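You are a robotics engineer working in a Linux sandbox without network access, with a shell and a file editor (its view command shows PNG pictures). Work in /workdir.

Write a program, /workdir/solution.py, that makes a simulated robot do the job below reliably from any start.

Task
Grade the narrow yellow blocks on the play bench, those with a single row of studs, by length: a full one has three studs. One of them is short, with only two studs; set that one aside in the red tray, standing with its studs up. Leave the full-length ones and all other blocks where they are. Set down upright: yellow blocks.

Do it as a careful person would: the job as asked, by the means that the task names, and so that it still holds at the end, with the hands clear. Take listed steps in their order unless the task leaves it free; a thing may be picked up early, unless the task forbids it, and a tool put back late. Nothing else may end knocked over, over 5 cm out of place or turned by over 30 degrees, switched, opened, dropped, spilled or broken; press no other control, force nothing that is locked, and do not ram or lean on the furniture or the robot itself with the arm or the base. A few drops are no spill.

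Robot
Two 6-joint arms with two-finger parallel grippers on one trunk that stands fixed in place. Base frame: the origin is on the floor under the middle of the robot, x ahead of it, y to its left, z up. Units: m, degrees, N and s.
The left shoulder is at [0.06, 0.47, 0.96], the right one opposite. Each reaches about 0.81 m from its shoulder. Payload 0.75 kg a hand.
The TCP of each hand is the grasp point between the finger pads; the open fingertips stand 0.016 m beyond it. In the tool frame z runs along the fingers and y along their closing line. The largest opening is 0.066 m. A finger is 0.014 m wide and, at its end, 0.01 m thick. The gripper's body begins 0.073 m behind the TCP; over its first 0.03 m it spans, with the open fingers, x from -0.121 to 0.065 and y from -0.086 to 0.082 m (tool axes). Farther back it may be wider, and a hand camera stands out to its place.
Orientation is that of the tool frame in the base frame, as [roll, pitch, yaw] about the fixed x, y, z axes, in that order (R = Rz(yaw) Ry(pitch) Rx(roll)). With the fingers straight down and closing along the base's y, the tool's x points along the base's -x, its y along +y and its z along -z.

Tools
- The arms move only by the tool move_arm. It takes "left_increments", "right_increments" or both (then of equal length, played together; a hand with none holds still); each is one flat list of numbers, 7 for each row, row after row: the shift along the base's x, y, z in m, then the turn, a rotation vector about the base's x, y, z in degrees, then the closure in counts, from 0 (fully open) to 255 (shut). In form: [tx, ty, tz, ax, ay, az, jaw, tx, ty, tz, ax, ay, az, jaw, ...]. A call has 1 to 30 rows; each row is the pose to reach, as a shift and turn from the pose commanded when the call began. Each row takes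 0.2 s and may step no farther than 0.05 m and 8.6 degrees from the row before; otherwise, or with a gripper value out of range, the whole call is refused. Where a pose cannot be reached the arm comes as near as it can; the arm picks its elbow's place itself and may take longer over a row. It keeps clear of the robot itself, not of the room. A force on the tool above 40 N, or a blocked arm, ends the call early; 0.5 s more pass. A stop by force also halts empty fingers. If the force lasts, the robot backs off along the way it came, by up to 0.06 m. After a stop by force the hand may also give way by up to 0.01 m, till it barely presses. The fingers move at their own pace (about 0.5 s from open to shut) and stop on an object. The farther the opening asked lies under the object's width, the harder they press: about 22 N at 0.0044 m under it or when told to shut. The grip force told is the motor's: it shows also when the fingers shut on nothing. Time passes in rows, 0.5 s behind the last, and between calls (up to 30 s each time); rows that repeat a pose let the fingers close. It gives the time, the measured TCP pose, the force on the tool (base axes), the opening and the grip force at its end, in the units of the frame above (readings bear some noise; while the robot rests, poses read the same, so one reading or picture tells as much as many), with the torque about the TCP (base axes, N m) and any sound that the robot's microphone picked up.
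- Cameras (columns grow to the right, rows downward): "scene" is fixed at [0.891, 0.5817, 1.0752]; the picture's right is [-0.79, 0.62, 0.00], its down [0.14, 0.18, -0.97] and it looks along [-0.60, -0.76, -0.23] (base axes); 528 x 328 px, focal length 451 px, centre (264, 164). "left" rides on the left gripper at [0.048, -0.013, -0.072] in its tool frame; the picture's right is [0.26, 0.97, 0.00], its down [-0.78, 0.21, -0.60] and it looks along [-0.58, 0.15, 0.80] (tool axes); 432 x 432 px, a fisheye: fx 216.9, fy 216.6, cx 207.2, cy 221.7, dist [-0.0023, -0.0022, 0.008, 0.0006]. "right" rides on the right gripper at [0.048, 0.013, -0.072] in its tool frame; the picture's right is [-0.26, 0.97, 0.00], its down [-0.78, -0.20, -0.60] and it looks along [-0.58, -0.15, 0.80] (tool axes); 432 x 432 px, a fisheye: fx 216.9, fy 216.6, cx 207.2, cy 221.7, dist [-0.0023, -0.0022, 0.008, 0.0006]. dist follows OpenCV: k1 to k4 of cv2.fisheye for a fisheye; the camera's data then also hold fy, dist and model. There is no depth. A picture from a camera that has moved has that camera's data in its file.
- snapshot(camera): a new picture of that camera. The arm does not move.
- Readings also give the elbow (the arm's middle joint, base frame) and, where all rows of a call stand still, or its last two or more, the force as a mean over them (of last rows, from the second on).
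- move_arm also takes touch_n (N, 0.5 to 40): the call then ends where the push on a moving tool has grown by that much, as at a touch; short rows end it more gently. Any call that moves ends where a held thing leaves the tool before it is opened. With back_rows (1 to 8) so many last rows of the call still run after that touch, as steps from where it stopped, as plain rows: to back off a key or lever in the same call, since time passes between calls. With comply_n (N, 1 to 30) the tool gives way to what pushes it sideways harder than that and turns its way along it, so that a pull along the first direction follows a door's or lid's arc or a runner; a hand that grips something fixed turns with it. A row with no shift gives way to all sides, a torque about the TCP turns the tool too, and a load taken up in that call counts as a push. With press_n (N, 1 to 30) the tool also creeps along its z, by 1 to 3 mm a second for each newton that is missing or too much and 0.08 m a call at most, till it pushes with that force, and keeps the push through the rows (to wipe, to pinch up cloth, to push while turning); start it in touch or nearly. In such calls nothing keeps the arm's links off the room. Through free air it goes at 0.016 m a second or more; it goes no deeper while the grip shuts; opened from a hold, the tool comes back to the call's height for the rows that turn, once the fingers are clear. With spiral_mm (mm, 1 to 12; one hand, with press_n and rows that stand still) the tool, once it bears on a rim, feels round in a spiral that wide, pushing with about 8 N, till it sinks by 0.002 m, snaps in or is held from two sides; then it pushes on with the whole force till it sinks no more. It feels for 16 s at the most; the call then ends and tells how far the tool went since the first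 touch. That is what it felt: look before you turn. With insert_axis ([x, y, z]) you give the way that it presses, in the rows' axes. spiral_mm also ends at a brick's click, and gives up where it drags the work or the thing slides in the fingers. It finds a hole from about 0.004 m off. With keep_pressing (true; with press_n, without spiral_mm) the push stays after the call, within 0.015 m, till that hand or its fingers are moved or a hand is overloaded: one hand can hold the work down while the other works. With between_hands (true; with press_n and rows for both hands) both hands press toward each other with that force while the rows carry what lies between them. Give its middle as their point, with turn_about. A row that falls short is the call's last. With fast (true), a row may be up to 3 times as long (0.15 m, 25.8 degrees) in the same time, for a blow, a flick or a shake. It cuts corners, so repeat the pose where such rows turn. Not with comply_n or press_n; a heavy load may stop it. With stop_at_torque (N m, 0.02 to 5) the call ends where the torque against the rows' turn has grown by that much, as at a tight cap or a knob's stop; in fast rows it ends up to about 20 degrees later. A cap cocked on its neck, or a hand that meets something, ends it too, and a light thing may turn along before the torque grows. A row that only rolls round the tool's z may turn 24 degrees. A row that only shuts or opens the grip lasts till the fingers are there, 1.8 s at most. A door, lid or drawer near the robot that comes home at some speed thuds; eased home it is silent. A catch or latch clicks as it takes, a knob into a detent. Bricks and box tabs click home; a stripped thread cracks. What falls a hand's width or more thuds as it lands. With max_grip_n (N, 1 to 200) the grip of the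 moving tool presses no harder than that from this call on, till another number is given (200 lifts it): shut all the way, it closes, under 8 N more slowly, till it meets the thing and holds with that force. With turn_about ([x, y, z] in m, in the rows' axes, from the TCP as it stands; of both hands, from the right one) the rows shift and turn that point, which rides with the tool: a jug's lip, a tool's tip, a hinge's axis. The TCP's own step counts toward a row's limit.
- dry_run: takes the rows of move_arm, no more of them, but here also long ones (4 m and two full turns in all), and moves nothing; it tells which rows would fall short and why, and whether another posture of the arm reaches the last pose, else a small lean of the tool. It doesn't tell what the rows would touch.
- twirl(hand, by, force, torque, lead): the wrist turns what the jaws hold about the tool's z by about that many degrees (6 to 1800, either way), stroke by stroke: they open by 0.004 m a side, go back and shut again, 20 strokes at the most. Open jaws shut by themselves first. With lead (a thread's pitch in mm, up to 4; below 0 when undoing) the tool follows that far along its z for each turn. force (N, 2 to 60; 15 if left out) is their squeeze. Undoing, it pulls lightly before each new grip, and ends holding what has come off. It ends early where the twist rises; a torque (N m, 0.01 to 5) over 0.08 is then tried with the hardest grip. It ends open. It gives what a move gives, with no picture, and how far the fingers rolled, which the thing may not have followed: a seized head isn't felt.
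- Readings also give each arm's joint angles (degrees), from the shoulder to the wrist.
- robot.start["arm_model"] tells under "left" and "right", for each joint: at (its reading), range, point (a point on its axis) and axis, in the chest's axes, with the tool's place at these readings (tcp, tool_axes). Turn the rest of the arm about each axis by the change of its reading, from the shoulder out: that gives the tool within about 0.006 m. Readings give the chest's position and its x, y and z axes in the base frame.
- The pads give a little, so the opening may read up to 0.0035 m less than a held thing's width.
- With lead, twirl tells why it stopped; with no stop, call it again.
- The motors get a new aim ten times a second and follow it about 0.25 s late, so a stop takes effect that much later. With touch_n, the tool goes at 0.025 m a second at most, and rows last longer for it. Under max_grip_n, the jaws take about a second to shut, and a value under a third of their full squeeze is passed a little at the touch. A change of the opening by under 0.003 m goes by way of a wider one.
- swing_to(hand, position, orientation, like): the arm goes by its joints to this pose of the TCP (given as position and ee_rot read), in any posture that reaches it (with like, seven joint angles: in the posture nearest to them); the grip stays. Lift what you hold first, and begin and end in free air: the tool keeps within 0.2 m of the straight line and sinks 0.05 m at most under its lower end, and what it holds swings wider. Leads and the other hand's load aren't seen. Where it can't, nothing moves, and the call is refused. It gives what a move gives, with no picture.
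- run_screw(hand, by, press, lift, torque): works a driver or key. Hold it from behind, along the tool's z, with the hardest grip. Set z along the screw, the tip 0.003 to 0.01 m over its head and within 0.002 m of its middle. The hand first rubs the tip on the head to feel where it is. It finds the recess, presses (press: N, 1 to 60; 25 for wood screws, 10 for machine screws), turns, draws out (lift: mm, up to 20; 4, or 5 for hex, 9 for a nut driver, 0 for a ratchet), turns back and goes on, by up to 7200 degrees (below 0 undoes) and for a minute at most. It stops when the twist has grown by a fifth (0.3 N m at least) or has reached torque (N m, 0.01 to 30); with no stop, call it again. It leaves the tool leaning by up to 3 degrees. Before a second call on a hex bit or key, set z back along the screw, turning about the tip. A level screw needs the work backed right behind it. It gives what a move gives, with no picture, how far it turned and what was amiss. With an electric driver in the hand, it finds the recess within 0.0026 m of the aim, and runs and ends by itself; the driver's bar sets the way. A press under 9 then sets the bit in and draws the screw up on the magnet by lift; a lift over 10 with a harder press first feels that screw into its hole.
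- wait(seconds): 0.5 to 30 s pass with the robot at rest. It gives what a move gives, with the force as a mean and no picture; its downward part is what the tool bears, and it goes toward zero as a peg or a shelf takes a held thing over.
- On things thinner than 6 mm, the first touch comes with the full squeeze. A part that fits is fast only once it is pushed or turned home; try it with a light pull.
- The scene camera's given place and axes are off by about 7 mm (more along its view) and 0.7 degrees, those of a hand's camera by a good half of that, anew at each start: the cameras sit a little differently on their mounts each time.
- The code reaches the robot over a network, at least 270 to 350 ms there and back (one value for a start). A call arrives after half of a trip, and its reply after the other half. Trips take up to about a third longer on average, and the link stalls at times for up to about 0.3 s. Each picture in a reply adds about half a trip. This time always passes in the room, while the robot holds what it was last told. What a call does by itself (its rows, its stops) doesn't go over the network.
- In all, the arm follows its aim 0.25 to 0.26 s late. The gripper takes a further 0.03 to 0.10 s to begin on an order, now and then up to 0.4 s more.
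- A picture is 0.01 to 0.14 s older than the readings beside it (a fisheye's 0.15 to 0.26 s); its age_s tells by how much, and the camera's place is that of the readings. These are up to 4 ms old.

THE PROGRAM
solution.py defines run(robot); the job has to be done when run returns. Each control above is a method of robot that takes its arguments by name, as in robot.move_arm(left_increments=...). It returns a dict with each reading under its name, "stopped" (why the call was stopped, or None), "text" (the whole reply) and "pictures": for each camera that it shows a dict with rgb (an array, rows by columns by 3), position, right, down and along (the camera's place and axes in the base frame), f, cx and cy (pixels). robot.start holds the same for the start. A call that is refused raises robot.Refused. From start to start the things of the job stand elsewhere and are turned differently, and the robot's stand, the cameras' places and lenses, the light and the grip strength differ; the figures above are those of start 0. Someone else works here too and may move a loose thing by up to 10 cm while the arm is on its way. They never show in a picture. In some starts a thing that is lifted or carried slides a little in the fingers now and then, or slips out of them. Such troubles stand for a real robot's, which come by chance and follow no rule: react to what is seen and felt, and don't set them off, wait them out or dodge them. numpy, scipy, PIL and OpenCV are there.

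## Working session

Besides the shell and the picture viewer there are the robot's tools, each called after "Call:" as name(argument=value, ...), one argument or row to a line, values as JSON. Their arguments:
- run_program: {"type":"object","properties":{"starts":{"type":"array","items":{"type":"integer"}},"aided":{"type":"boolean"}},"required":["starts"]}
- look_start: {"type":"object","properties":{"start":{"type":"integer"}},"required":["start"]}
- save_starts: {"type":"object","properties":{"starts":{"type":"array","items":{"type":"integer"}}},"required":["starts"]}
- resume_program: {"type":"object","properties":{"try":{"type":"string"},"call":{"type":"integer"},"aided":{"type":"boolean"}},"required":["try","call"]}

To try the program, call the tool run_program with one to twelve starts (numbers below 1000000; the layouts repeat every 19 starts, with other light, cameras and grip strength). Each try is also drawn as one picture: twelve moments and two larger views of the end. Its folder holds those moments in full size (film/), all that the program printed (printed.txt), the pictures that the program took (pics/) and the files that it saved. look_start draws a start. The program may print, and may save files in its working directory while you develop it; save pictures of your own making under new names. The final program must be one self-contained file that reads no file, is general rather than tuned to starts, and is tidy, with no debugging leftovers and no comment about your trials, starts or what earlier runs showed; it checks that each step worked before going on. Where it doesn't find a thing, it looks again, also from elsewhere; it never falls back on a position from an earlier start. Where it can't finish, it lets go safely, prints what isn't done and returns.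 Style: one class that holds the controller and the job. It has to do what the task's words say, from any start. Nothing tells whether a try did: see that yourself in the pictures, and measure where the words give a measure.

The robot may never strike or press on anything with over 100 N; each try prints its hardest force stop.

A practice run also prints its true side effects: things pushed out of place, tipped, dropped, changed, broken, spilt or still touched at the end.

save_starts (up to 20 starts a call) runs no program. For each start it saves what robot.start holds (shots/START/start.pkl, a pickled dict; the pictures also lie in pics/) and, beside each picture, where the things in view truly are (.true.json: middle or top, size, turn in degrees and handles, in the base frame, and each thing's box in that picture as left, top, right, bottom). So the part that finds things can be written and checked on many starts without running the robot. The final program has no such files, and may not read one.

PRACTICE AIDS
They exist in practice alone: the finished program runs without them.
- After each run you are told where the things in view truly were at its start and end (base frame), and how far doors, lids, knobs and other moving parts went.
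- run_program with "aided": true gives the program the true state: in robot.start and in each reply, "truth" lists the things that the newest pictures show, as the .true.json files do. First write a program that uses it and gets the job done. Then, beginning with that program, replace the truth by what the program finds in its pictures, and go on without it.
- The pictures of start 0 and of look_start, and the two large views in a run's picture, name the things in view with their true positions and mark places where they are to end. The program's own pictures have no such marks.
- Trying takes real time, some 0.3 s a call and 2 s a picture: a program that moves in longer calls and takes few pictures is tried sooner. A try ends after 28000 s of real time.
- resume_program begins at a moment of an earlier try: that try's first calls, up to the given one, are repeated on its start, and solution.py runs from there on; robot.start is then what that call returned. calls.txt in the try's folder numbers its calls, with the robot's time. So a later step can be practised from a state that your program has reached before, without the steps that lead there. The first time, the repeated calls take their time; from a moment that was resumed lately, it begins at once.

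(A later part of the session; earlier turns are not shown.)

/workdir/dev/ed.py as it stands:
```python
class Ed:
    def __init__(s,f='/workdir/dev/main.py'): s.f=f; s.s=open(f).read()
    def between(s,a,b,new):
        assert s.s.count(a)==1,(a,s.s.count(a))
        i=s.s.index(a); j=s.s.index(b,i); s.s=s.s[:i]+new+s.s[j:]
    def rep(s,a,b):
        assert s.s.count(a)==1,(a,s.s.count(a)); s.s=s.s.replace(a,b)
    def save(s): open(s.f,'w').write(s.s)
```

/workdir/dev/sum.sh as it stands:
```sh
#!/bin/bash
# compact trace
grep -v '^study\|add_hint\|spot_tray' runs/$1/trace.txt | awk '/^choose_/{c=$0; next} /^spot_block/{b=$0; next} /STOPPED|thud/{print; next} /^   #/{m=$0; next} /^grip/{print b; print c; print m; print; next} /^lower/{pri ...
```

```bash
cd /workdir; grep -n -B6 -A6 'thud' runs/012_start2/trace.txt | cut -c1-200 | head -30; echo; grep -n 'w 0.00[01]\|STOPPED\|^grip\|^lower' runs/019_start1026/trace.txt | cut -c1-220 | head -12
```

```text
30-   #14 mv r rows 2 t=54.0 [572 -264 824] cmd [-0 0 -8] F [3.7 0.5 4.9] w 0.0661  
31-   #15 mv r rows 2 t=55.2 [574 -264 817] cmd [6 1 -2] F [-16.5 -7.6 3.7] w 0.0661  
32-reach_round == True 
33-   #16 mv r rows 4 t=57.0 [576 -264 817] cmd [0 0 0] F [-5.4 -3.1 4.6] w 0.0599  
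34-   #17 mv r rows 7 t=59.3 [577 -264 910] cmd [1 1 116] F [-1.2 -0.6 -9.6] w 0.0599  
35-pick_up == True 
36:   #18 mv r rows 20 t=64.1 [474 -99 949] cmd [-114 177 21] F [13.5 9.1 4.5] w 0.0000 STOPPED stopped in row 20 (right hand): the held thing left the tool; the commanded pose is now the measured one
37-   #19 mv r rows 3 t=65.5 [466 -89 942] cmd [-10 12 4] F [22.7 15.9 1.0] w 0.0000  
38-Traceback (most recent call last):
39-  File "solution.py", line 1144, in run
40-    if '_before' in globals(): _before(j)
41-                               ~~~~~~~^^^
42-  File "solution.py", line 1191, in _before

33:grip == True 
56:lower == True 
92:grip == True 
93:   #59 mv l rows 8 t=167.4 [496 -20 887] cmd [4 -4 130] F [11.5 -16.0 2.3] w 0.0000 STOPPED stopped in row 8 (left hand): the held thing left the tool; the commanded pose is now the measured one stopped in row 8 (left
94:   #60 mv l rows 2 t=168.7 [492 -12 884] cmd [-3 7 12] F [19.0 -28.0 -1.8] w 0.0000  
95:   #61 mv l rows 10 t=171.7 [451 28 915] cmd [-41 42 30] F [8.9 -10.4 -3.7] w 0.0000  
160:grip == True 
161:   #98 mv l rows 8 t=336.9 [508 -7 878] cmd [4 -4 126] F [12.0 -13.5 2.3] w 0.0000 STOPPED stopped in row 8 (left hand): the held thing left the tool; the commanded pose is now the measured one stopped in row 8 (left
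162:   #99 mv l rows 2 t=338.3 [504 -3 876] cmd [-0 3 14] F [23.3 -25.9 -1.0] w 0.0000  
163:   #100 mv l rows 4 t=340.1 [466 40 918] cmd [-40 41 40] F [-2.8 2.8 -7.3] w 0.0000  
193:grip == True 
215:lower == True 
```

```bash
cd /workdir; grep -v '^study\|add_hint\|spot_tray' runs/019_start1026/trace.txt | grep -B5 -A7 'STOPPED' | cut -c1-150; cat runs/019_start1026/printed.txt; dev/sum.sh 020_start1026 | grep 'grip\|choose_grasp\|hold' | cut -c1-140
```

```text
   #56 mv l rows 2 t=161.1 [497 -17 800] cmd [1 -4 -4] F [-10.1 16.2 4.3] w 0.0658  
   #57 mv l rows 3 t=162.6 [493 -13 786] cmd [-3 3 -13] F [7.4 -10.3 2.1] w 0.0658  
reach_round == True 
   #58 mv l rows 4 t=164.5 [492 -14 786] cmd [0 0 0] F [-9.9 14.7 4.1] w 0.0328  
grip == True 
   #59 mv l rows 8 t=167.4 [496 -20 887] cmd [4 -4 130] F [11.5 -16.0 2.3] w 0.0000 STOPPED stopped in row 8 (left hand): the held thing left the tool
   #60 mv l rows 2 t=168.7 [492 -12 884] cmd [-3 7 12] F [19.0 -28.0 -1.8] w 0.0000  
   #61 mv l rows 10 t=171.7 [451 28 915] cmd [-41 42 30] F [8.9 -10.4 -3.7] w 0.0000  
   #62 mv l rows 4 t=173.8 [451 29 916] cmd [0 0 0] F [12.2 -14.1 -1.5] w 0.0659  
spot_block on its side [523 -20 767] yaw 140 c17 o0.96 f0.99 b1.00 s55 lean[-2.5 0.0] ERR[2 -11] -2 tilt 90 (2.2s)
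search == True (3.6s)
choose_grasp hand=right needs=block cost=42.2[16 6 29] [510 -9 790] tilt 8 roll 19 yaw -38 gap 17 (8.6s)
   #64 mv l rows 18 t=191.1 [285 446 1083] cmd [-174 421 139] F [10.4 -3.2 4.5] w 0.0659  
--
   #95 mv l rows 2 t=330.7 [506 -5 787] cmd [3 -4 -3] F [-17.3 20.5 4.5] w 0.0659  
   #96 mv l rows 2 t=332.0 [506 -4 783] cmd [-2 3 -7] F [5.8 -5.4 5.2] w 0.0659  
reach_round == True 
   #97 mv l rows 4 t=333.9 [507 -5 783] cmd [0 0 0] F [11.4 -11.2 6.2] w 0.0569  
grip == True 
   #98 mv l rows 8 t=336.9 [508 -7 878] cmd [4 -4 126] F [12.0 -13.5 2.3] w 0.0000 STOPPED stopped in row 8 (left hand): the held thing left the tool;
   #99 mv l rows 2 t=338.3 [504 -3 876] cmd [-0 3 14] F [23.3 -25.9 -1.0] w 0.0000  
   #100 mv l rows 4 t=340.1 [466 40 918] cmd [-40 41 40] F [-2.8 2.8 -7.3] w 0.0000  
   #101 mv l rows 4 t=342.6 [466 39 921] cmd [0 0 0] F [10.7 -11.7 -1.0] w 0.0656  
spot_block on its side [460 21 761] yaw 161 c15 o0.96 f1.00 b1.00 s65 lean[-0.3 1.0] ERR[-2 -9] -1 tilt 90 (2.0s)
search == True (3.3s)
choose_grasp hand=right needs=block cost=39.1[16 6 29] [444 27 784] tilt 52 roll 4 yaw -13 gap 9 (9.9s)
   #103 mv l rows 17 t=360.6 [283 446 1074] cmd [-190 412 129] F [11.1 -2.7 5.8] w 0.0656  
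Done: the short yellow block stands upright in the red tray.
calls 230 looks 37 clock 712.3 picks ['True', 'True', 'True', 'True', 'True', 'True'] lowers ['True', 'True', 'True', 'False', 'True'] stops 2
choose_grasp hand=right needs=block cost=7.4[0 0 27] [529 -89 785] tilt -30 roll 0 yaw -113 gap 22 
grip == True 
watch_hold [2 -3 35] tilt 4 ERR [1 2 -1] true tilt 4 
watch_hold [1 -2 35] tilt 2 ERR [0 2 -1] true tilt 2 
watch_hold [1 -2 35] tilt 0 ERR [0 2 -1] true tilt 1 
choose_grasp hand=left needs=block cost=4.0[0 0 27] [498 -19 791] tilt 32 roll -2 yaw -5 gap 23 
grip == True 
watch_hold [0 -0 28] tilt 1 ERR [0 -5 3] true tilt 3 
watch_hold [0 -0 28] tilt 1 ERR [-0 -6 3] true tilt 2 
watch_hold [-0 -0 27] tilt 0 ERR [-0 -6 2] true tilt 1 
```

```bash
cd /workdir; python - <<'E'
import sys; sys.path.insert(0,'/workdir/dev')
from ed import Ed
e=Ed()
e.rep('''        except (TimeoutError, self.robot.Refused) as error:
''','''        except Exception as error:      # whatever ends the job, the block is set down and the arms withdraw
''')
e.save()
E
cp dev/main.py dev/main_v12.py; cp dev/main.py solution.py; python -c "import solution"; rm -rf __pycache__; grep -n 'open(\|pickle\|truth' solution.py
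```

```text
1021:    def room_to_open(self, pos, rot, width):
1106:        hand, opening = target.hand, self.room_to_open(target.pos, target.rot, target.grasp.width)
1139:        self.set_jaws(self.hand, self.room_to_open(*self.pose(self.hand), width))
```

Call:
run_program(
  starts=[2000,2001,2002,2003,2004,2005,2006,2007,2008,2009],
)

```text
start 2000: the program ran to its end; ended at 118 s after 51 calls; force stops 0; side effects: none; picture: runs/027_start2000/film.png
truly, at the start (base frame, m): two-stud block middle [0.47, -0.125, 0.789], turned -75.0 degrees; tray red top [0.427, 0.182, 0.764], turned 49.0 degrees; sorting tray middle [0.427, 0.182, 0.785], turned 49.0 degrees; three-stud block middle [0.455, -0.29, 0.789], turned -90.0 degrees; eight-stud block middle [0.635, -0.157, 0.789], turned -102.0 degrees; square block middle [0.641, -0.024, 0.789], turned -42.0 degrees; square block middle [0.627, -0.291, 0.789], turned -53.0 degrees; sorting tray middle [0.655, 0.19, 0.785], turned -91.0 degrees; three-stud block middle [0.426, -0.46, 0.776], turned -90.0 degrees; three-stud block middle [0.75, -0.162, 0.789], turned -127.0 degrees; square block middle [0.749, -0.032, 0.789], turned -70.0 degrees; two-stud block middle [0.643, -0.395, 0.776], turned -92.0 degrees; two-stud block middle [0.747, -0.265, 0.789], turned -90.0 degrees
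truly, at the end (base frame, m): two-stud block middle [0.426, 0.181, 0.793], turned -68.0 degrees; tray red top [0.429, 0.18, 0.764], turned 49.0 degrees; three-stud block middle [0.426, -0.46, 0.776], turned -90.0 degrees; three-stud block middle [0.455, -0.29, 0.789], turned -90.0 degrees; sorting tray middle [0.429, 0.18, 0.785], turned 49.0 degrees
Done: the short yellow block stands upright in the red tray.

start 2001: the program ran to its end; ended at 192 s after 82 calls; force stops 0; side effects: none; picture: runs/027_start2001/film.png
truly, at the start (base frame, m): two-stud block middle [0.404, -0.152, 0.789], turned 31.0 degrees; tray red top [0.386, 0.146, 0.764], turned -145.0 degrees; sorting tray middle [0.386, 0.146, 0.785], turned -145.0 degrees; three-stud block middle [0.455, -0.34, 0.789], turned -90.0 degrees; sorting tray middle [0.655, 0.14, 0.785], turned -91.0 degrees; eight-stud block middle [0.635, -0.207, 0.789], turned -102.0 degrees; square block middle [0.641, -0.074, 0.789], turned -42.0 degrees; square block middle [0.627, -0.341, 0.789], turned -53.0 degrees; three-stud block middle [0.426, -0.51, 0.776], turned -90.0 degrees
truly, at the end (base frame, m): two-stud block middle [0.387, 0.145, 0.793], turned -11.0 degrees; tray red top [0.386, 0.146, 0.764], turned -145.0 degrees; three-stud block middle [0.426, -0.51, 0.776], turned -90.0 degrees; three-stud block middle [0.455, -0.34, 0.789], turned -90.0 degrees; sorting tray middle [0.386, 0.146, 0.785], turned -145.0 degrees
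Done: the short yellow block stands upright in the red tray.

start 2002: the program ran to its end; ended at 166 s after 76 calls; force stops 0; side effects: none; picture: runs/027_start2002/film.png
truly, at the start (base frame, m): two-stud block middle [0.396, -0.117, 0.789], turned 7.0 degrees; tray red top [0.463, 0.196, 0.764], turned -89.0 degrees; sorting tray middle [0.463, 0.196, 0.785], turned -89.0 degrees; three-stud block middle [0.455, -0.29, 0.789], turned -90.0 degrees; sorting tray middle [0.655, 0.19, 0.785], turned -91.0 degrees; left bench drawer middle [0.523, 0.145, 0.632], slid to 0.0 (shut 0.0, open 0.36); square block middle [0.641, -0.024, 0.789], turned -42.0 degrees
truly, at the end (base frame, m): two-stud block middle [0.464, 0.198, 0.793], turned -70.0 degrees; tray red top [0.463, 0.196, 0.764], turned -89.0 degrees; three-stud block middle [0.426, -0.46, 0.776], turned -90.0 degrees; three-stud block middle [0.455, -0.29, 0.789], turned -90.0 degrees; sorting tray middle [0.463, 0.196, 0.785], turned -89.0 degrees; square block middle [0.632, -0.516, 0.789], turned -42.0 degrees
truly, parts that move: left bench drawer slides from 0 (shut) to 360 (open) mm: 0 at the start, 0 to 0 on the way, 0 at the end; middle bench drawer slides from 0 (shut) to 360 (open) mm: 0 at the start, 0 to 0 on the way, 0 at the end
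Done: the short yellow block stands upright in the red tray.

start 2003: the program ran to its end; ended at 90 s after 39 calls; force stops 0; side effects: none; picture: runs/027_start2003/film.png
truly, at the start (base frame, m): two-stud block middle [0.48, -0.155, 0.789], turned 47.0 degrees; tray red top [0.404, 0.005, 0.764], turned 81.0 degrees; sorting tray middle [0.404, 0.005, 0.785], turned 81.0 degrees; three-stud block middle [0.455, -0.34, 0.789], turned -90.0 degrees; eight-stud block middle [0.635, -0.207, 0.789], turned -102.0 degrees; square block middle [0.641, -0.074, 0.789], turned -42.0 degrees; square block middle [0.627, -0.341, 0.789], turned -53.0 degrees
truly, at the end (base frame, m): two-stud block middle [0.408, 0.011, 0.793], turned 43.0 degrees; tray red top [0.406, 0.008, 0.764], turned 81.0 degrees; three-stud block middle [0.426, -0.51, 0.776], turned -90.0 degrees; three-stud block middle [0.455, -0.34, 0.789], turned -90.0 degrees; square block middle [0.627, -0.341, 0.789], turned -53.0 degrees
truly, parts that move: left bench drawer slides from 0 (shut) to 360 (open) mm: 0 at the start, 0 to 0 on the way, 0 at the end; middle bench drawer slides from 0 (shut) to 360 (open) mm: 0 at the start, 0 to 0 on the way, 0 at the end
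Done: the short yellow block stands upright in the red tray.

start 2004: the program ran to its end; ended at 104 s after 42 calls; force stops 0; side effects: none; picture: runs/027_start2004/film.png
truly, at the start (base frame, m): two-stud block middle [0.346, -0.14, 0.789], turned 170.0 degrees; tray red top [0.319, 0.072, 0.764], turned -102.0 degrees; sorting tray middle [0.319, 0.072, 0.785], turned -102.0 degrees; three-stud block middle [0.405, -0.29, 0.789], turned -90.0 degrees; square block middle [0.591, -0.024, 0.789], turned -42.0 degrees; eight-stud block middle [0.585, -0.157, 0.789], turned -102.0 degrees; sorting tray middle [0.605, 0.19, 0.785], turned -91.0 degrees; square block middle [0.577, -0.291, 0.789], turned -53.0 degrees; three-stud block middle [0.376, -0.46, 0.776], turned -90.0 degrees; square block middle [0.699, -0.032, 0.789], turned -70.0 degrees; two-stud block middle [0.593, -0.395, 0.776], turned -92.0 degrees
truly, at the end (base frame, m): two-stud block middle [0.317, 0.075, 0.793], turned -164.0 degrees; tray red top [0.319, 0.072, 0.764], turned -102.0 degrees; three-stud block middle [0.376, -0.46, 0.776], turned -90.0 degrees; three-stud block middle [0.405, -0.29, 0.789], turned -90.0 degrees; square block middle [0.582, -0.516, 0.789], turned -42.0 degrees; two-stud block middle [0.593, -0.395, 0.776], turned -92.0 degrees; square block middle [0.577, -0.291, 0.789], turned -53.0 degrees; eight-stud block middle [0.583, -0.64, 0.789], turned -47.0 degrees
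Done: the short yellow block stands upright in the red tray.

start 2005: the program ran to its end; ended at 96 s after 42 calls; force stops 0; side effects: none; picture: runs/027_start2005/film.png
truly, at the start (base frame, m): two-stud block middle [0.453, -0.063, 0.789], turned 84.0 degrees; tray red top [0.377, 0.106, 0.764], turned 73.0 degrees; sorting tray middle [0.377, 0.106, 0.785], turned 73.0 degrees; three-stud block middle [0.455, -0.29, 0.789], turned -90.0 degrees; sorting tray middle [0.655, 0.19, 0.785], turned -91.0 degrees; square block middle [0.641, -0.024, 0.789], turned -42.0 degrees; eight-stud block middle [0.635, -0.157, 0.789], turned -102.0 degrees; square block middle [0.627, -0.291, 0.789], turned -53.0 degrees; three-stud block middle [0.426, -0.46, 0.776], turned -90.0 degrees; square block middle [0.749, -0.032, 0.789], turned -70.0 degrees
truly, at the end (base frame, m): two-stud block middle [0.369, 0.091, 0.793], turned 73.0 degrees; tray red top [0.378, 0.108, 0.764], turned 73.0 degrees; three-stud block middle [0.426, -0.46, 0.776], turned -90.0 degrees; three-stud block middle [0.455, -0.29, 0.789], turned -90.0 degrees; square block middle [0.632, -0.516, 0.789], turned -42.0 degrees
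Done: the short yellow block stands upright in the red tray.

start 2006: the program ran to its end; ended at 241 s after 110 calls; force stops 0; side effects: none; picture: runs/027_start2006/film.png
truly, at the start (base frame, m): two-stud block middle [0.524, -0.016, 0.789], turned 11.0 degrees; tray red top [0.435, 0.122, 0.764], turned -92.0 degrees; sorting tray middle [0.435, 0.122, 0.785], turned -92.0 degrees; three-stud block middle [0.505, -0.24, 0.789], turned -90.0 degrees
truly, at the end (base frame, m): two-stud block middle [0.432, 0.126, 0.793], turned 95.0 degrees; tray red top [0.435, 0.122, 0.764], turned -92.0 degrees; three-stud block middle [0.476, -0.41, 0.776], turned -90.0 degrees; three-stud block middle [0.505, -0.24, 0.789], turned -90.0 degrees
truly, parts that move: middle bench drawer slides from 0 (shut) to 360 (open) mm: 0 at the start, 0 to 0 on the way, 0 at the end; left bench drawer slides from 0 (shut) to 360 (open) mm: 0 at the start, 0 to 0 on the way, 0 at the end
Done: the short yellow block stands upright in the red tray.

start 2007: the program ran to its end; ended at 125 s after 50 calls; force stops 0; side effects: none; picture: runs/027_start2007/film.png
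truly, at the start (base frame, m): two-stud block middle [0.348, -0.051, 0.789], turned 66.0 degrees; tray red top [0.419, 0.195, 0.764], turned 28.0 degrees; three-stud block middle [0.455, -0.24, 0.789], turned -90.0 degrees; sorting tray middle [0.419, 0.195, 0.785], turned 28.0 degrees; eight-stud block middle [0.635, -0.107, 0.789], turned -102.0 degrees; square block middle [0.627, -0.241, 0.789], turned -53.0 degrees; sorting tray middle [0.655, 0.24, 0.785], turned -91.0 degrees; square block middle [0.641, 0.026, 0.789], turned -42.0 degrees; three-stud block middle [0.426, -0.41, 0.776], turned -90.0 degrees
truly, at the end (base frame, m): two-stud block middle [0.421, 0.199, 0.793], turned 30.0 degrees; tray red top [0.419, 0.195, 0.764], turned 28.0 degrees; three-stud block middle [0.426, -0.41, 0.776], turned -90.0 degrees; three-stud block middle [0.455, -0.24, 0.789], turned -90.0 degrees; sorting tray middle [0.419, 0.195, 0.785], turned 28.0 degrees
Done: the short yellow block stands upright in the red tray.

start 2008: the program ran to its end; ended at 104 s after 42 calls; force stops 0; side effects: none; picture: runs/027_start2008/film.png
truly, at the start (base frame, m): two-stud block middle [0.363, -0.105, 0.789], turned 120.0 degrees; tray red top [0.429, 0.135, 0.764], turned -63.0 degrees; sorting tray middle [0.429, 0.135, 0.785], turned -63.0 degrees; three-stud block middle [0.455, -0.34, 0.789], turned -90.0 degrees; sorting tray middle [0.655, 0.14, 0.785], turned -91.0 degrees; eight-stud block middle [0.635, -0.207, 0.789], turned -102.0 degrees; square block middle [0.641, -0.074, 0.789], turned -42.0 degrees; left bench drawer middle [0.523, 0.095, 0.632], slid to 0.0 (shut 0.0, open 0.36); square block middle [0.627,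 -0.341, 0.789], turned -53.0 degrees
truly, at the end (base frame, m): two-stud block middle [0.433, 0.131, 0.793], turned 122.0 degrees; tray red top [0.429, 0.135, 0.764], turned -63.0 degrees; three-stud block middle [0.426, -0.51, 0.776], turned -90.0 degrees; three-stud block middle [0.455, -0.34, 0.789], turned -90.0 degrees
truly, parts that move: left bench drawer slides from 0 (shut) to 360 (open) mm: 0 at the start, 0 to 0 on the way, 0 at the end
Done: the short yellow block stands upright in the red tray.

start 2009: the program ran to its end; ended at 163 s after 76 calls; force stops 0; side effects: none; picture: runs/027_start2009/film.png
truly, at the start (base frame, m): two-stud block middle [0.449, -0.109, 0.789], turned -110.0 degrees; tray red top [0.433, 0.128, 0.764], turned 166.0 degrees; sorting tray middle [0.433, 0.128, 0.785], turned 166.0 degrees; sorting tray middle [0.705, 0.14, 0.785], turned -91.0 degrees; three-stud block middle [0.505, -0.34, 0.789], turned -90.0 degrees; left bench drawer middle [0.573, 0.095, 0.632], slid to 0.0 (shut 0.0, open 0.36)
truly, at the end (base frame, m): two-stud block middle [0.435, 0.13, 0.793], turned -91.0 degrees; tray red top [0.433, 0.128, 0.764], turned 166.0 degrees; three-stud block middle [0.476, -0.51, 0.776], turned -90.0 degrees; three-stud block middle [0.505, -0.34, 0.789], turned -90.0 degrees
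truly, parts that move: left bench drawer slides from 0 (shut) to 360 (open) mm: 0 at the start, 0 to 0 on the way, 0 at the end; middle bench drawer slides from 0 (shut) to 360 (open) mm: 0 at the start, 0 to 0 on the way, 0 at the end
Done: the short yellow block stands upright in the red tray.
```

Call:
run_program(
  starts=[2010,2011,2012,2013,2014,2015,2016,2017,2018],
)

```text
start 2010: the program ran to its end; ended at 104 s after 40 calls; force stops 0; side effects: none; picture: runs/028_start2010/film.png
truly, at the start (base frame, m): two-stud block middle [0.435, -0.141, 0.789], turned -10.0 degrees; tray red top [0.373, 0.024, 0.764], turned -42.0 degrees; three-stud block middle [0.405, -0.34, 0.789], turned -90.0 degrees; eight-stud block middle [0.585, -0.207, 0.789], turned -102.0 degrees; sorting tray middle [0.373, 0.024, 0.785], turned -42.0 degrees; square block middle [0.591, -0.074, 0.789], turned -42.0 degrees; square block middle [0.577, -0.341, 0.789], turned -53.0 degrees; three-stud block middle [0.376, -0.51, 0.776], turned -90.0 degrees; three-stud block middle [0.7, -0.212, 0.789], turned -127.0 degrees; two-stud block middle [0.593, -0.445, 0.776], turned -92.0 degrees; two-stud block middle [0.697, -0.315, 0.789], turned -90.0 degrees; square block middle [0.699, -0.082, 0.789], turned -70.0 degrees
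truly, at the end (base frame, m): two-stud block middle [0.373, 0.027, 0.793], turned -43.0 degrees; tray red top [0.374, 0.025, 0.764], turned -42.0 degrees; three-stud block middle [0.376, -0.51, 0.776], turned -90.0 degrees; three-stud block middle [0.405, -0.34, 0.789], turned -90.0 degrees; square block middle [0.577, -0.341, 0.789], turned -53.0 degrees; square block middle [0.582, -0.566, 0.789], turned -42.0 degrees; two-stud block middle [0.593, -0.445, 0.776], turned -92.0 degrees
Done: the short yellow block stands upright in the red tray.

start 2011: the program ran to its end; ended at 112 s after 44 calls; force stops 0; side effects: none; picture: runs/028_start2011/film.png
truly, at the start (base frame, m): two-stud block middle [0.432, -0.108, 0.789], turned -62.0 degrees; tray red top [0.386, 0.146, 0.764], turned 142.0 degrees; sorting tray middle [0.386, 0.146, 0.785], turned 142.0 degrees; sorting tray middle [0.655, 0.19, 0.785], turned -91.0 degrees; three-stud block middle [0.455, -0.29, 0.789], turned -90.0 degrees; left bench drawer middle [0.523, 0.145, 0.632], slid to 0.0 (shut 0.0, open 0.36); square block middle [0.641, -0.024, 0.789], turned -42.0 degrees
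truly, at the end (base frame, m): two-stud block middle [0.388, 0.148, 0.793], turned -135.0 degrees; tray red top [0.386, 0.146, 0.764], turned 142.0 degrees; three-stud block middle [0.426, -0.46, 0.776], turned -90.0 degrees; three-stud block middle [0.455, -0.29, 0.789], turned -90.0 degrees; sorting tray middle [0.386, 0.146, 0.785], turned 142.0 degrees
truly, parts that move: left bench drawer slides from 0 (shut) to 360 (open) mm: 0 at the start, 0 to 0 on the way, 0 at the end; middle bench drawer slides from 0 (shut) to 360 (open) mm: 0 at the start, 0 to 0 on the way, 0 at the end
Done: the short yellow block stands upright in the red tray.

start 2012: the program ran to its end; ended at 170 s after 76 calls; force stops 0; side effects: none; picture: runs/028_start2012/film.png
truly, at the start (base frame, m): two-stud block middle [0.49, -0.088, 0.789], turned 66.0 degrees; tray red top [0.4, 0.162, 0.764], turned 56.0 degrees; sorting tray middle [0.4, 0.162, 0.785], turned 56.0 degrees; three-stud block middle [0.455, -0.29, 0.789], turned -90.0 degrees; sorting tray middle [0.655, 0.19, 0.785], turned -91.0 degrees
truly, at the end (base frame, m): two-stud block middle [0.402, 0.169, 0.793], turned 96.0 degrees; tray red top [0.399, 0.163, 0.764], turned 56.0 degrees; three-stud block middle [0.426, -0.46, 0.776], turned -90.0 degrees; three-stud block middle [0.455, -0.29, 0.789], turned -90.0 degrees; sorting tray middle [0.399, 0.163, 0.785], turned 56.0 degrees; square block middle [0.632, -0.516, 0.789], turned -42.0 degrees
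truly, parts that move: middle bench drawer slides from 0 (shut) to 360 (open) mm: 0 at the start, 0 to 0 on the way, 0 at the end; left bench drawer slides from 0 (shut) to 360 (open) mm: 0 at the start, 0 to 0 on the way, 0 at the end
Done: the short yellow block stands upright in the red tray.

start 2013: the program ran to its end; ended at 150 s after 55 calls; force stops 0; side effects: none; picture: runs/028_start2013/film.png
truly, at the start (base frame, m): two-stud block middle [0.462, -0.18, 0.789], turned -66.0 degrees; tray red top [0.391, -0.001, 0.764], turned -26.0 degrees; sorting tray middle [0.391, -0.001, 0.785], turned -26.0 degrees; three-stud block middle [0.405, -0.34, 0.789], turned -90.0 degrees; square block middle [0.577, -0.341, 0.789], turned -53.0 degrees; three-stud block middle [0.376, -0.51, 0.776], turned -90.0 degrees; eight-stud block middle [0.585, -0.207, 0.789], turned -102.0 degrees; square block middle [0.591, -0.074, 0.789], turned -42.0 degrees; sorting tray middle [0.605, 0.14, 0.785], turned -91.0 degrees; two-stud block middle [0.593, -0.445, 0.776], turned -92.0 degrees; two-stud block middle [0.697, -0.315, 0.789], turned -90.0 degrees; square block middle [0.582, -0.566, 0.789], turned -42.0 degrees; three-stud block middle [0.7, -0.212, 0.789], turned -127.0 degrees; three-stud block middle [0.699, -0.425, 0.776], turned -118.0 degrees; square block middle [0.699, -0.082, 0.789], turned -70.0 degrees
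truly, at the end (base frame, m): two-stud block middle [0.402, -0.009, 0.793], turned -32.0 degrees; tray red top [0.391, -0.001, 0.764], turned -26.0 degrees; three-stud block middle [0.376, -0.51, 0.776], turned -90.0 degrees; three-stud block middle [0.405, -0.34, 0.789], turned -90.0 degrees; square block middle [0.577, -0.341, 0.789], turned -53.0 degrees; two-stud block middle [0.593, -0.445, 0.776], turned -92.0 degrees; square block middle [0.582, -0.566, 0.789], turned -42.0 degrees
Done: the short yellow block stands upright in the red tray.

start 2014: the program ran to its end; ended at 195 s after 90 calls; force stops 0; side effects: none; picture: runs/028_start2014/film.png
truly, at the start (base frame, m): two-stud block middle [0.53, -0.188, 0.789], turned -113.0 degrees; tray red top [0.562, 0.138, 0.764], turned 165.0 degrees; three-stud block middle [0.605, -0.34, 0.789], turned -90.0 degrees; sorting tray middle [0.562, 0.138, 0.785], turned 165.0 degrees; eight-stud block middle [0.785, -0.207, 0.789], turned -102.0 degrees; square block middle [0.791, -0.074, 0.789], turned -42.0 degrees
truly, at the end (base frame, m): two-stud block middle [0.567, 0.15, 0.793], turned -103.0 degrees; tray red top [0.562, 0.138, 0.764], turned 165.0 degrees; three-stud block middle [0.576, -0.51, 0.776], turned -90.0 degrees; three-stud block middle [0.605, -0.34, 0.789], turned -90.0 degrees
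truly, parts that move: middle bench drawer slides from 0 (shut) to 360 (open) mm: 0 at the start, 0 to 0 on the way, 0 at the end; left bench drawer slides from 0 (shut) to 360 (open) mm: 0 at the start, 0 to 0 on the way, 0 at the end
Done: the short yellow block stands upright in the red tray.

start 2015: the program ran to its end; ended at 110 s after 41 calls; force stops 0; side effects: none; picture: runs/028_start2015/film.png
truly, at the start (base frame, m): two-stud block middle [0.334, -0.119, 0.789], turned 106.0 degrees; tray red top [0.342, 0.138, 0.764], turned -53.0 degrees; three-stud block middle [0.355, -0.29, 0.789], turned -90.0 degrees; eight-stud block middle [0.535, -0.157, 0.789], turned -102.0 degrees; square block middle [0.527, -0.291, 0.789], turned -53.0 degrees; sorting tray middle [0.342, 0.138, 0.785], turned -53.0 degrees; square block middle [0.541, -0.024, 0.789], turned -42.0 degrees; two-stud block middle [0.543, -0.395, 0.776], turned -92.0 degrees; three-stud block middle [0.65, -0.162, 0.789], turned -127.0 degrees; two-stud block middle [0.647, -0.264, 0.789], turned -90.0 degrees; three-stud block middle [0.326, -0.46, 0.776], turned -90.0 degrees; sorting tray middle [0.555, 0.19, 0.785], turned -91.0 degrees; square block middle [0.649, -0.032, 0.789], turned -70.0 degrees; three-stud block middle [0.649, -0.375, 0.776], turned -118.0 degrees; square block middle [0.532, -0.516, 0.789], turned -42.0 degrees; eight-stud block middle [0.763, -0.15, 0.789], turned -63.0 degrees
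truly, at the end (base frame, m): two-stud block middle [0.344, 0.137, 0.793], turned 63.0 degrees; tray red top [0.342, 0.138, 0.764], turned -53.0 degrees; three-stud block middle [0.326, -0.46, 0.776], turned -90.0 degrees; three-stud block middle [0.355, -0.29, 0.789], turned -90.0 degrees; square block middle [0.532, -0.516, 0.789], turned -42.0 degrees; two-stud block middle [0.543, -0.395, 0.776], turned -92.0 degrees; square block middle [0.527, -0.291, 0.789], turned -53.0 degrees; eight-stud block middle [0.533, -0.64, 0.789], turned -47.0 degrees; sorting tray middle [0.342, 0.138, 0.785], turned -53.0 degrees
Done: the short yellow block stands upright in the red tray.

start 2016: the program ran to its end; ended at 123 s after 48 calls; force stops 0; side effects: none; picture: runs/028_start2016/film.png
truly, at the start (base frame, m): two-stud block middle [0.573, -0.26, 0.789], turned 78.0 degrees; tray red top [0.433, 0.063, 0.764], turned -170.0 degrees; three-stud block middle [0.505, -0.44, 0.789], turned -90.0 degrees; sorting tray middle [0.433, 0.063, 0.785], turned -170.0 degrees; square block middle [0.677, -0.441, 0.789], turned -53.0 degrees; eight-stud block middle [0.685, -0.307, 0.789], turned -102.0 degrees; three-stud block middle [0.476, -0.61, 0.776], turned -90.0 degrees; square block middle [0.691, -0.174, 0.789], turned -42.0 degrees; two-stud block middle [0.693, -0.545, 0.776], turned -92.0 degrees; two-stud block middle [0.797, -0.415, 0.789], turned -90.0 degrees; three-stud block middle [0.8, -0.312, 0.789], turned -127.0 degrees; sorting tray middle [0.705, 0.04, 0.785], turned -91.0 degrees; square block middle [0.682, -0.666, 0.789], turned -42.0 degrees
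truly, at the end (base frame, m): two-stud block middle [0.412, 0.053, 0.793], turned 45.0 degrees; tray red top [0.434, 0.064, 0.764], turned -170.0 degrees; three-stud block middle [0.505, -0.44, 0.789], turned -90.0 degrees; three-stud block middle [0.476, -0.61, 0.776], turned -90.0 degrees
truly, parts that move: left bench drawer slides from 0 (shut) to 360 (open) mm: 0 at the start, 0 to 0 on the way, 0 at the end
Done: the short yellow block stands upright in the red tray.

start 2017: the program ran to its end; ended at 196 s after 83 calls; force stops 0; side effects: none; picture: runs/028_start2017/film.png
truly, at the start (base frame, m): two-stud block middle [0.422, -0.089, 0.789], turned -108.0 degrees; tray red top [0.476, 0.199, 0.764], turned 43.0 degrees; sorting tray middle [0.476, 0.199, 0.785], turned 43.0 degrees; three-stud block middle [0.505, -0.29, 0.789], turned -90.0 degrees; eight-stud block middle [0.685, -0.157, 0.789], turned -102.0 degrees; square block middle [0.691, -0.024, 0.789], turned -42.0 degrees; square block middle [0.677, -0.291, 0.789], turned -53.0 degrees; three-stud block middle [0.476, -0.46, 0.776], turned -90.0 degrees
truly, at the end (base frame, m): two-stud block middle [0.48, 0.195, 0.793], turned -134.0 degrees; tray red top [0.476, 0.199, 0.764], turned 43.0 degrees; three-stud block middle [0.476, -0.46, 0.776], turned -90.0 degrees; three-stud block middle [0.505, -0.29, 0.789], turned -90.0 degrees; sorting tray middle [0.476, 0.199, 0.785], turned 43.0 degrees
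truly, parts that move: left bench drawer slides from 0 (shut) to 360 (open) mm: 0 at the start, 0 to 0 on the way, 0 at the end; middle bench drawer slides from 0 (shut) to 360 (open) mm: 0 at the start, 0 to 0 on the way, 0 at the end
Done: the short yellow block stands upright in the red tray.

start 2018: the program ran to its end; ended at 115 s after 42 calls; force stops 0; side effects: none; picture: runs/028_start2018/film.png
truly, at the start (base frame, m): two-stud block middle [0.333, -0.105, 0.789], turned -117.0 degrees; tray red top [0.378, 0.142, 0.764], turned -79.0 degrees; three-stud block middle [0.405, -0.34, 0.789], turned -90.0 degrees; sorting tray middle [0.378, 0.142, 0.785], turned -79.0 degrees; square block middle [0.591, -0.074, 0.789], turned -42.0 degrees; eight-stud block middle [0.585, -0.207, 0.789], turned -102.0 degrees; square block middle [0.577, -0.341, 0.789], turned -53.0 degrees; square block middle [0.699, -0.082, 0.789], turned -70.0 degrees
truly, at the end (base frame, m): two-stud block middle [0.382, 0.14, 0.793], turned -150.0 degrees; tray red top [0.378, 0.141, 0.764], turned -79.0 degrees; three-stud block middle [0.376, -0.51, 0.776], turned -90.0 degrees; three-stud block middle [0.405, -0.34, 0.789], turned -90.0 degrees; square block middle [0.577, -0.341, 0.789], turned -53.0 degrees; two-stud block middle [0.593, -0.445, 0.776], turned -92.0 degrees; square block middle [0.582, -0.566, 0.789], turned -42.0 degrees; sorting tray middle [0.378, 0.141, 0.785], turned -79.0 degrees
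Done: the short yellow block stands upright in the red tray.
```

```bash
cd /workdir; ls runs/027_start2000 runs/027_start2000/film; ls runs/027_start2000/pics | tail -4; tail -4 runs/027_start2000/calls.txt | cut -c1-200
```

```text
runs/027_start2000:
calls.txt
film
film.png
pics
printed.txt
solution.py

runs/027_start2000/film:
00_0s.png
01_12s.png
02_27s.png
03_33s.png
04_54s.png
05_60s.png
06_72s.png
07_82s.png
08_94s.png
09_101s.png
10_118s.png
11_118s.png
042_left.json
042_left.png
064_left.json
064_left.png
48 109.8 s move_arm
49 111.5 s move_arm
50 111.8 s snapshot
51 117.3 s move_arm
```

```bash
cd /workdir; python - <<'E'
import glob,cv2,numpy as np
ims=[]
for d in sorted(glob.glob('runs/027_*')+glob.glob('runs/028_*')):
    im=cv2.imread(sorted(glob.glob(d+'/film/*.png'))[-1])
    b,g,r=[im[...,i].astype(int) for i in range(3)]
    m=((r>1.9*g)&(r>60)&(np.abs(g-b)<20)).astype(np.uint8); m[:im.shape[0]//3]=0
    m=cv2.morphologyEx(m,cv2.MORPH_CLOSE,np.ones((9,9)))
    n,l,s,c=cv2.connectedComponentsWithStats(m); k=1+np.argmax(s[1:,2]); x,y=c[k].astype(int)
    x=np.clip(x,90,im.shape[1]-90); y=np.clip(y-10,60,im.shape[0]-60)
    t=cv2.resize(im[y-60:y+60,x-90:x+90],(300,200),interpolation=cv2.INTER_CUBIC); cv2.putText(t,d[-4:],(4,18),0,.6,(255,255,255),2); ims.append(t)
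ims.append(ims[0]*0)
cv2.imwrite('dev/ends.png',np.vstack([np.hstack(ims[i:i+4]) for i in range(0,20,4)]))
E
for d in runs/027_* runs/028_*; do echo -n "$(grep -c snapshot $d/calls.txt) "; done; cmp solution.py runs/028_start2018/solution.py && echo same
```

```text
9 13 11 6 6 6 14 8 6 11 6 6 11 10 13 6 7 13 6 same
```

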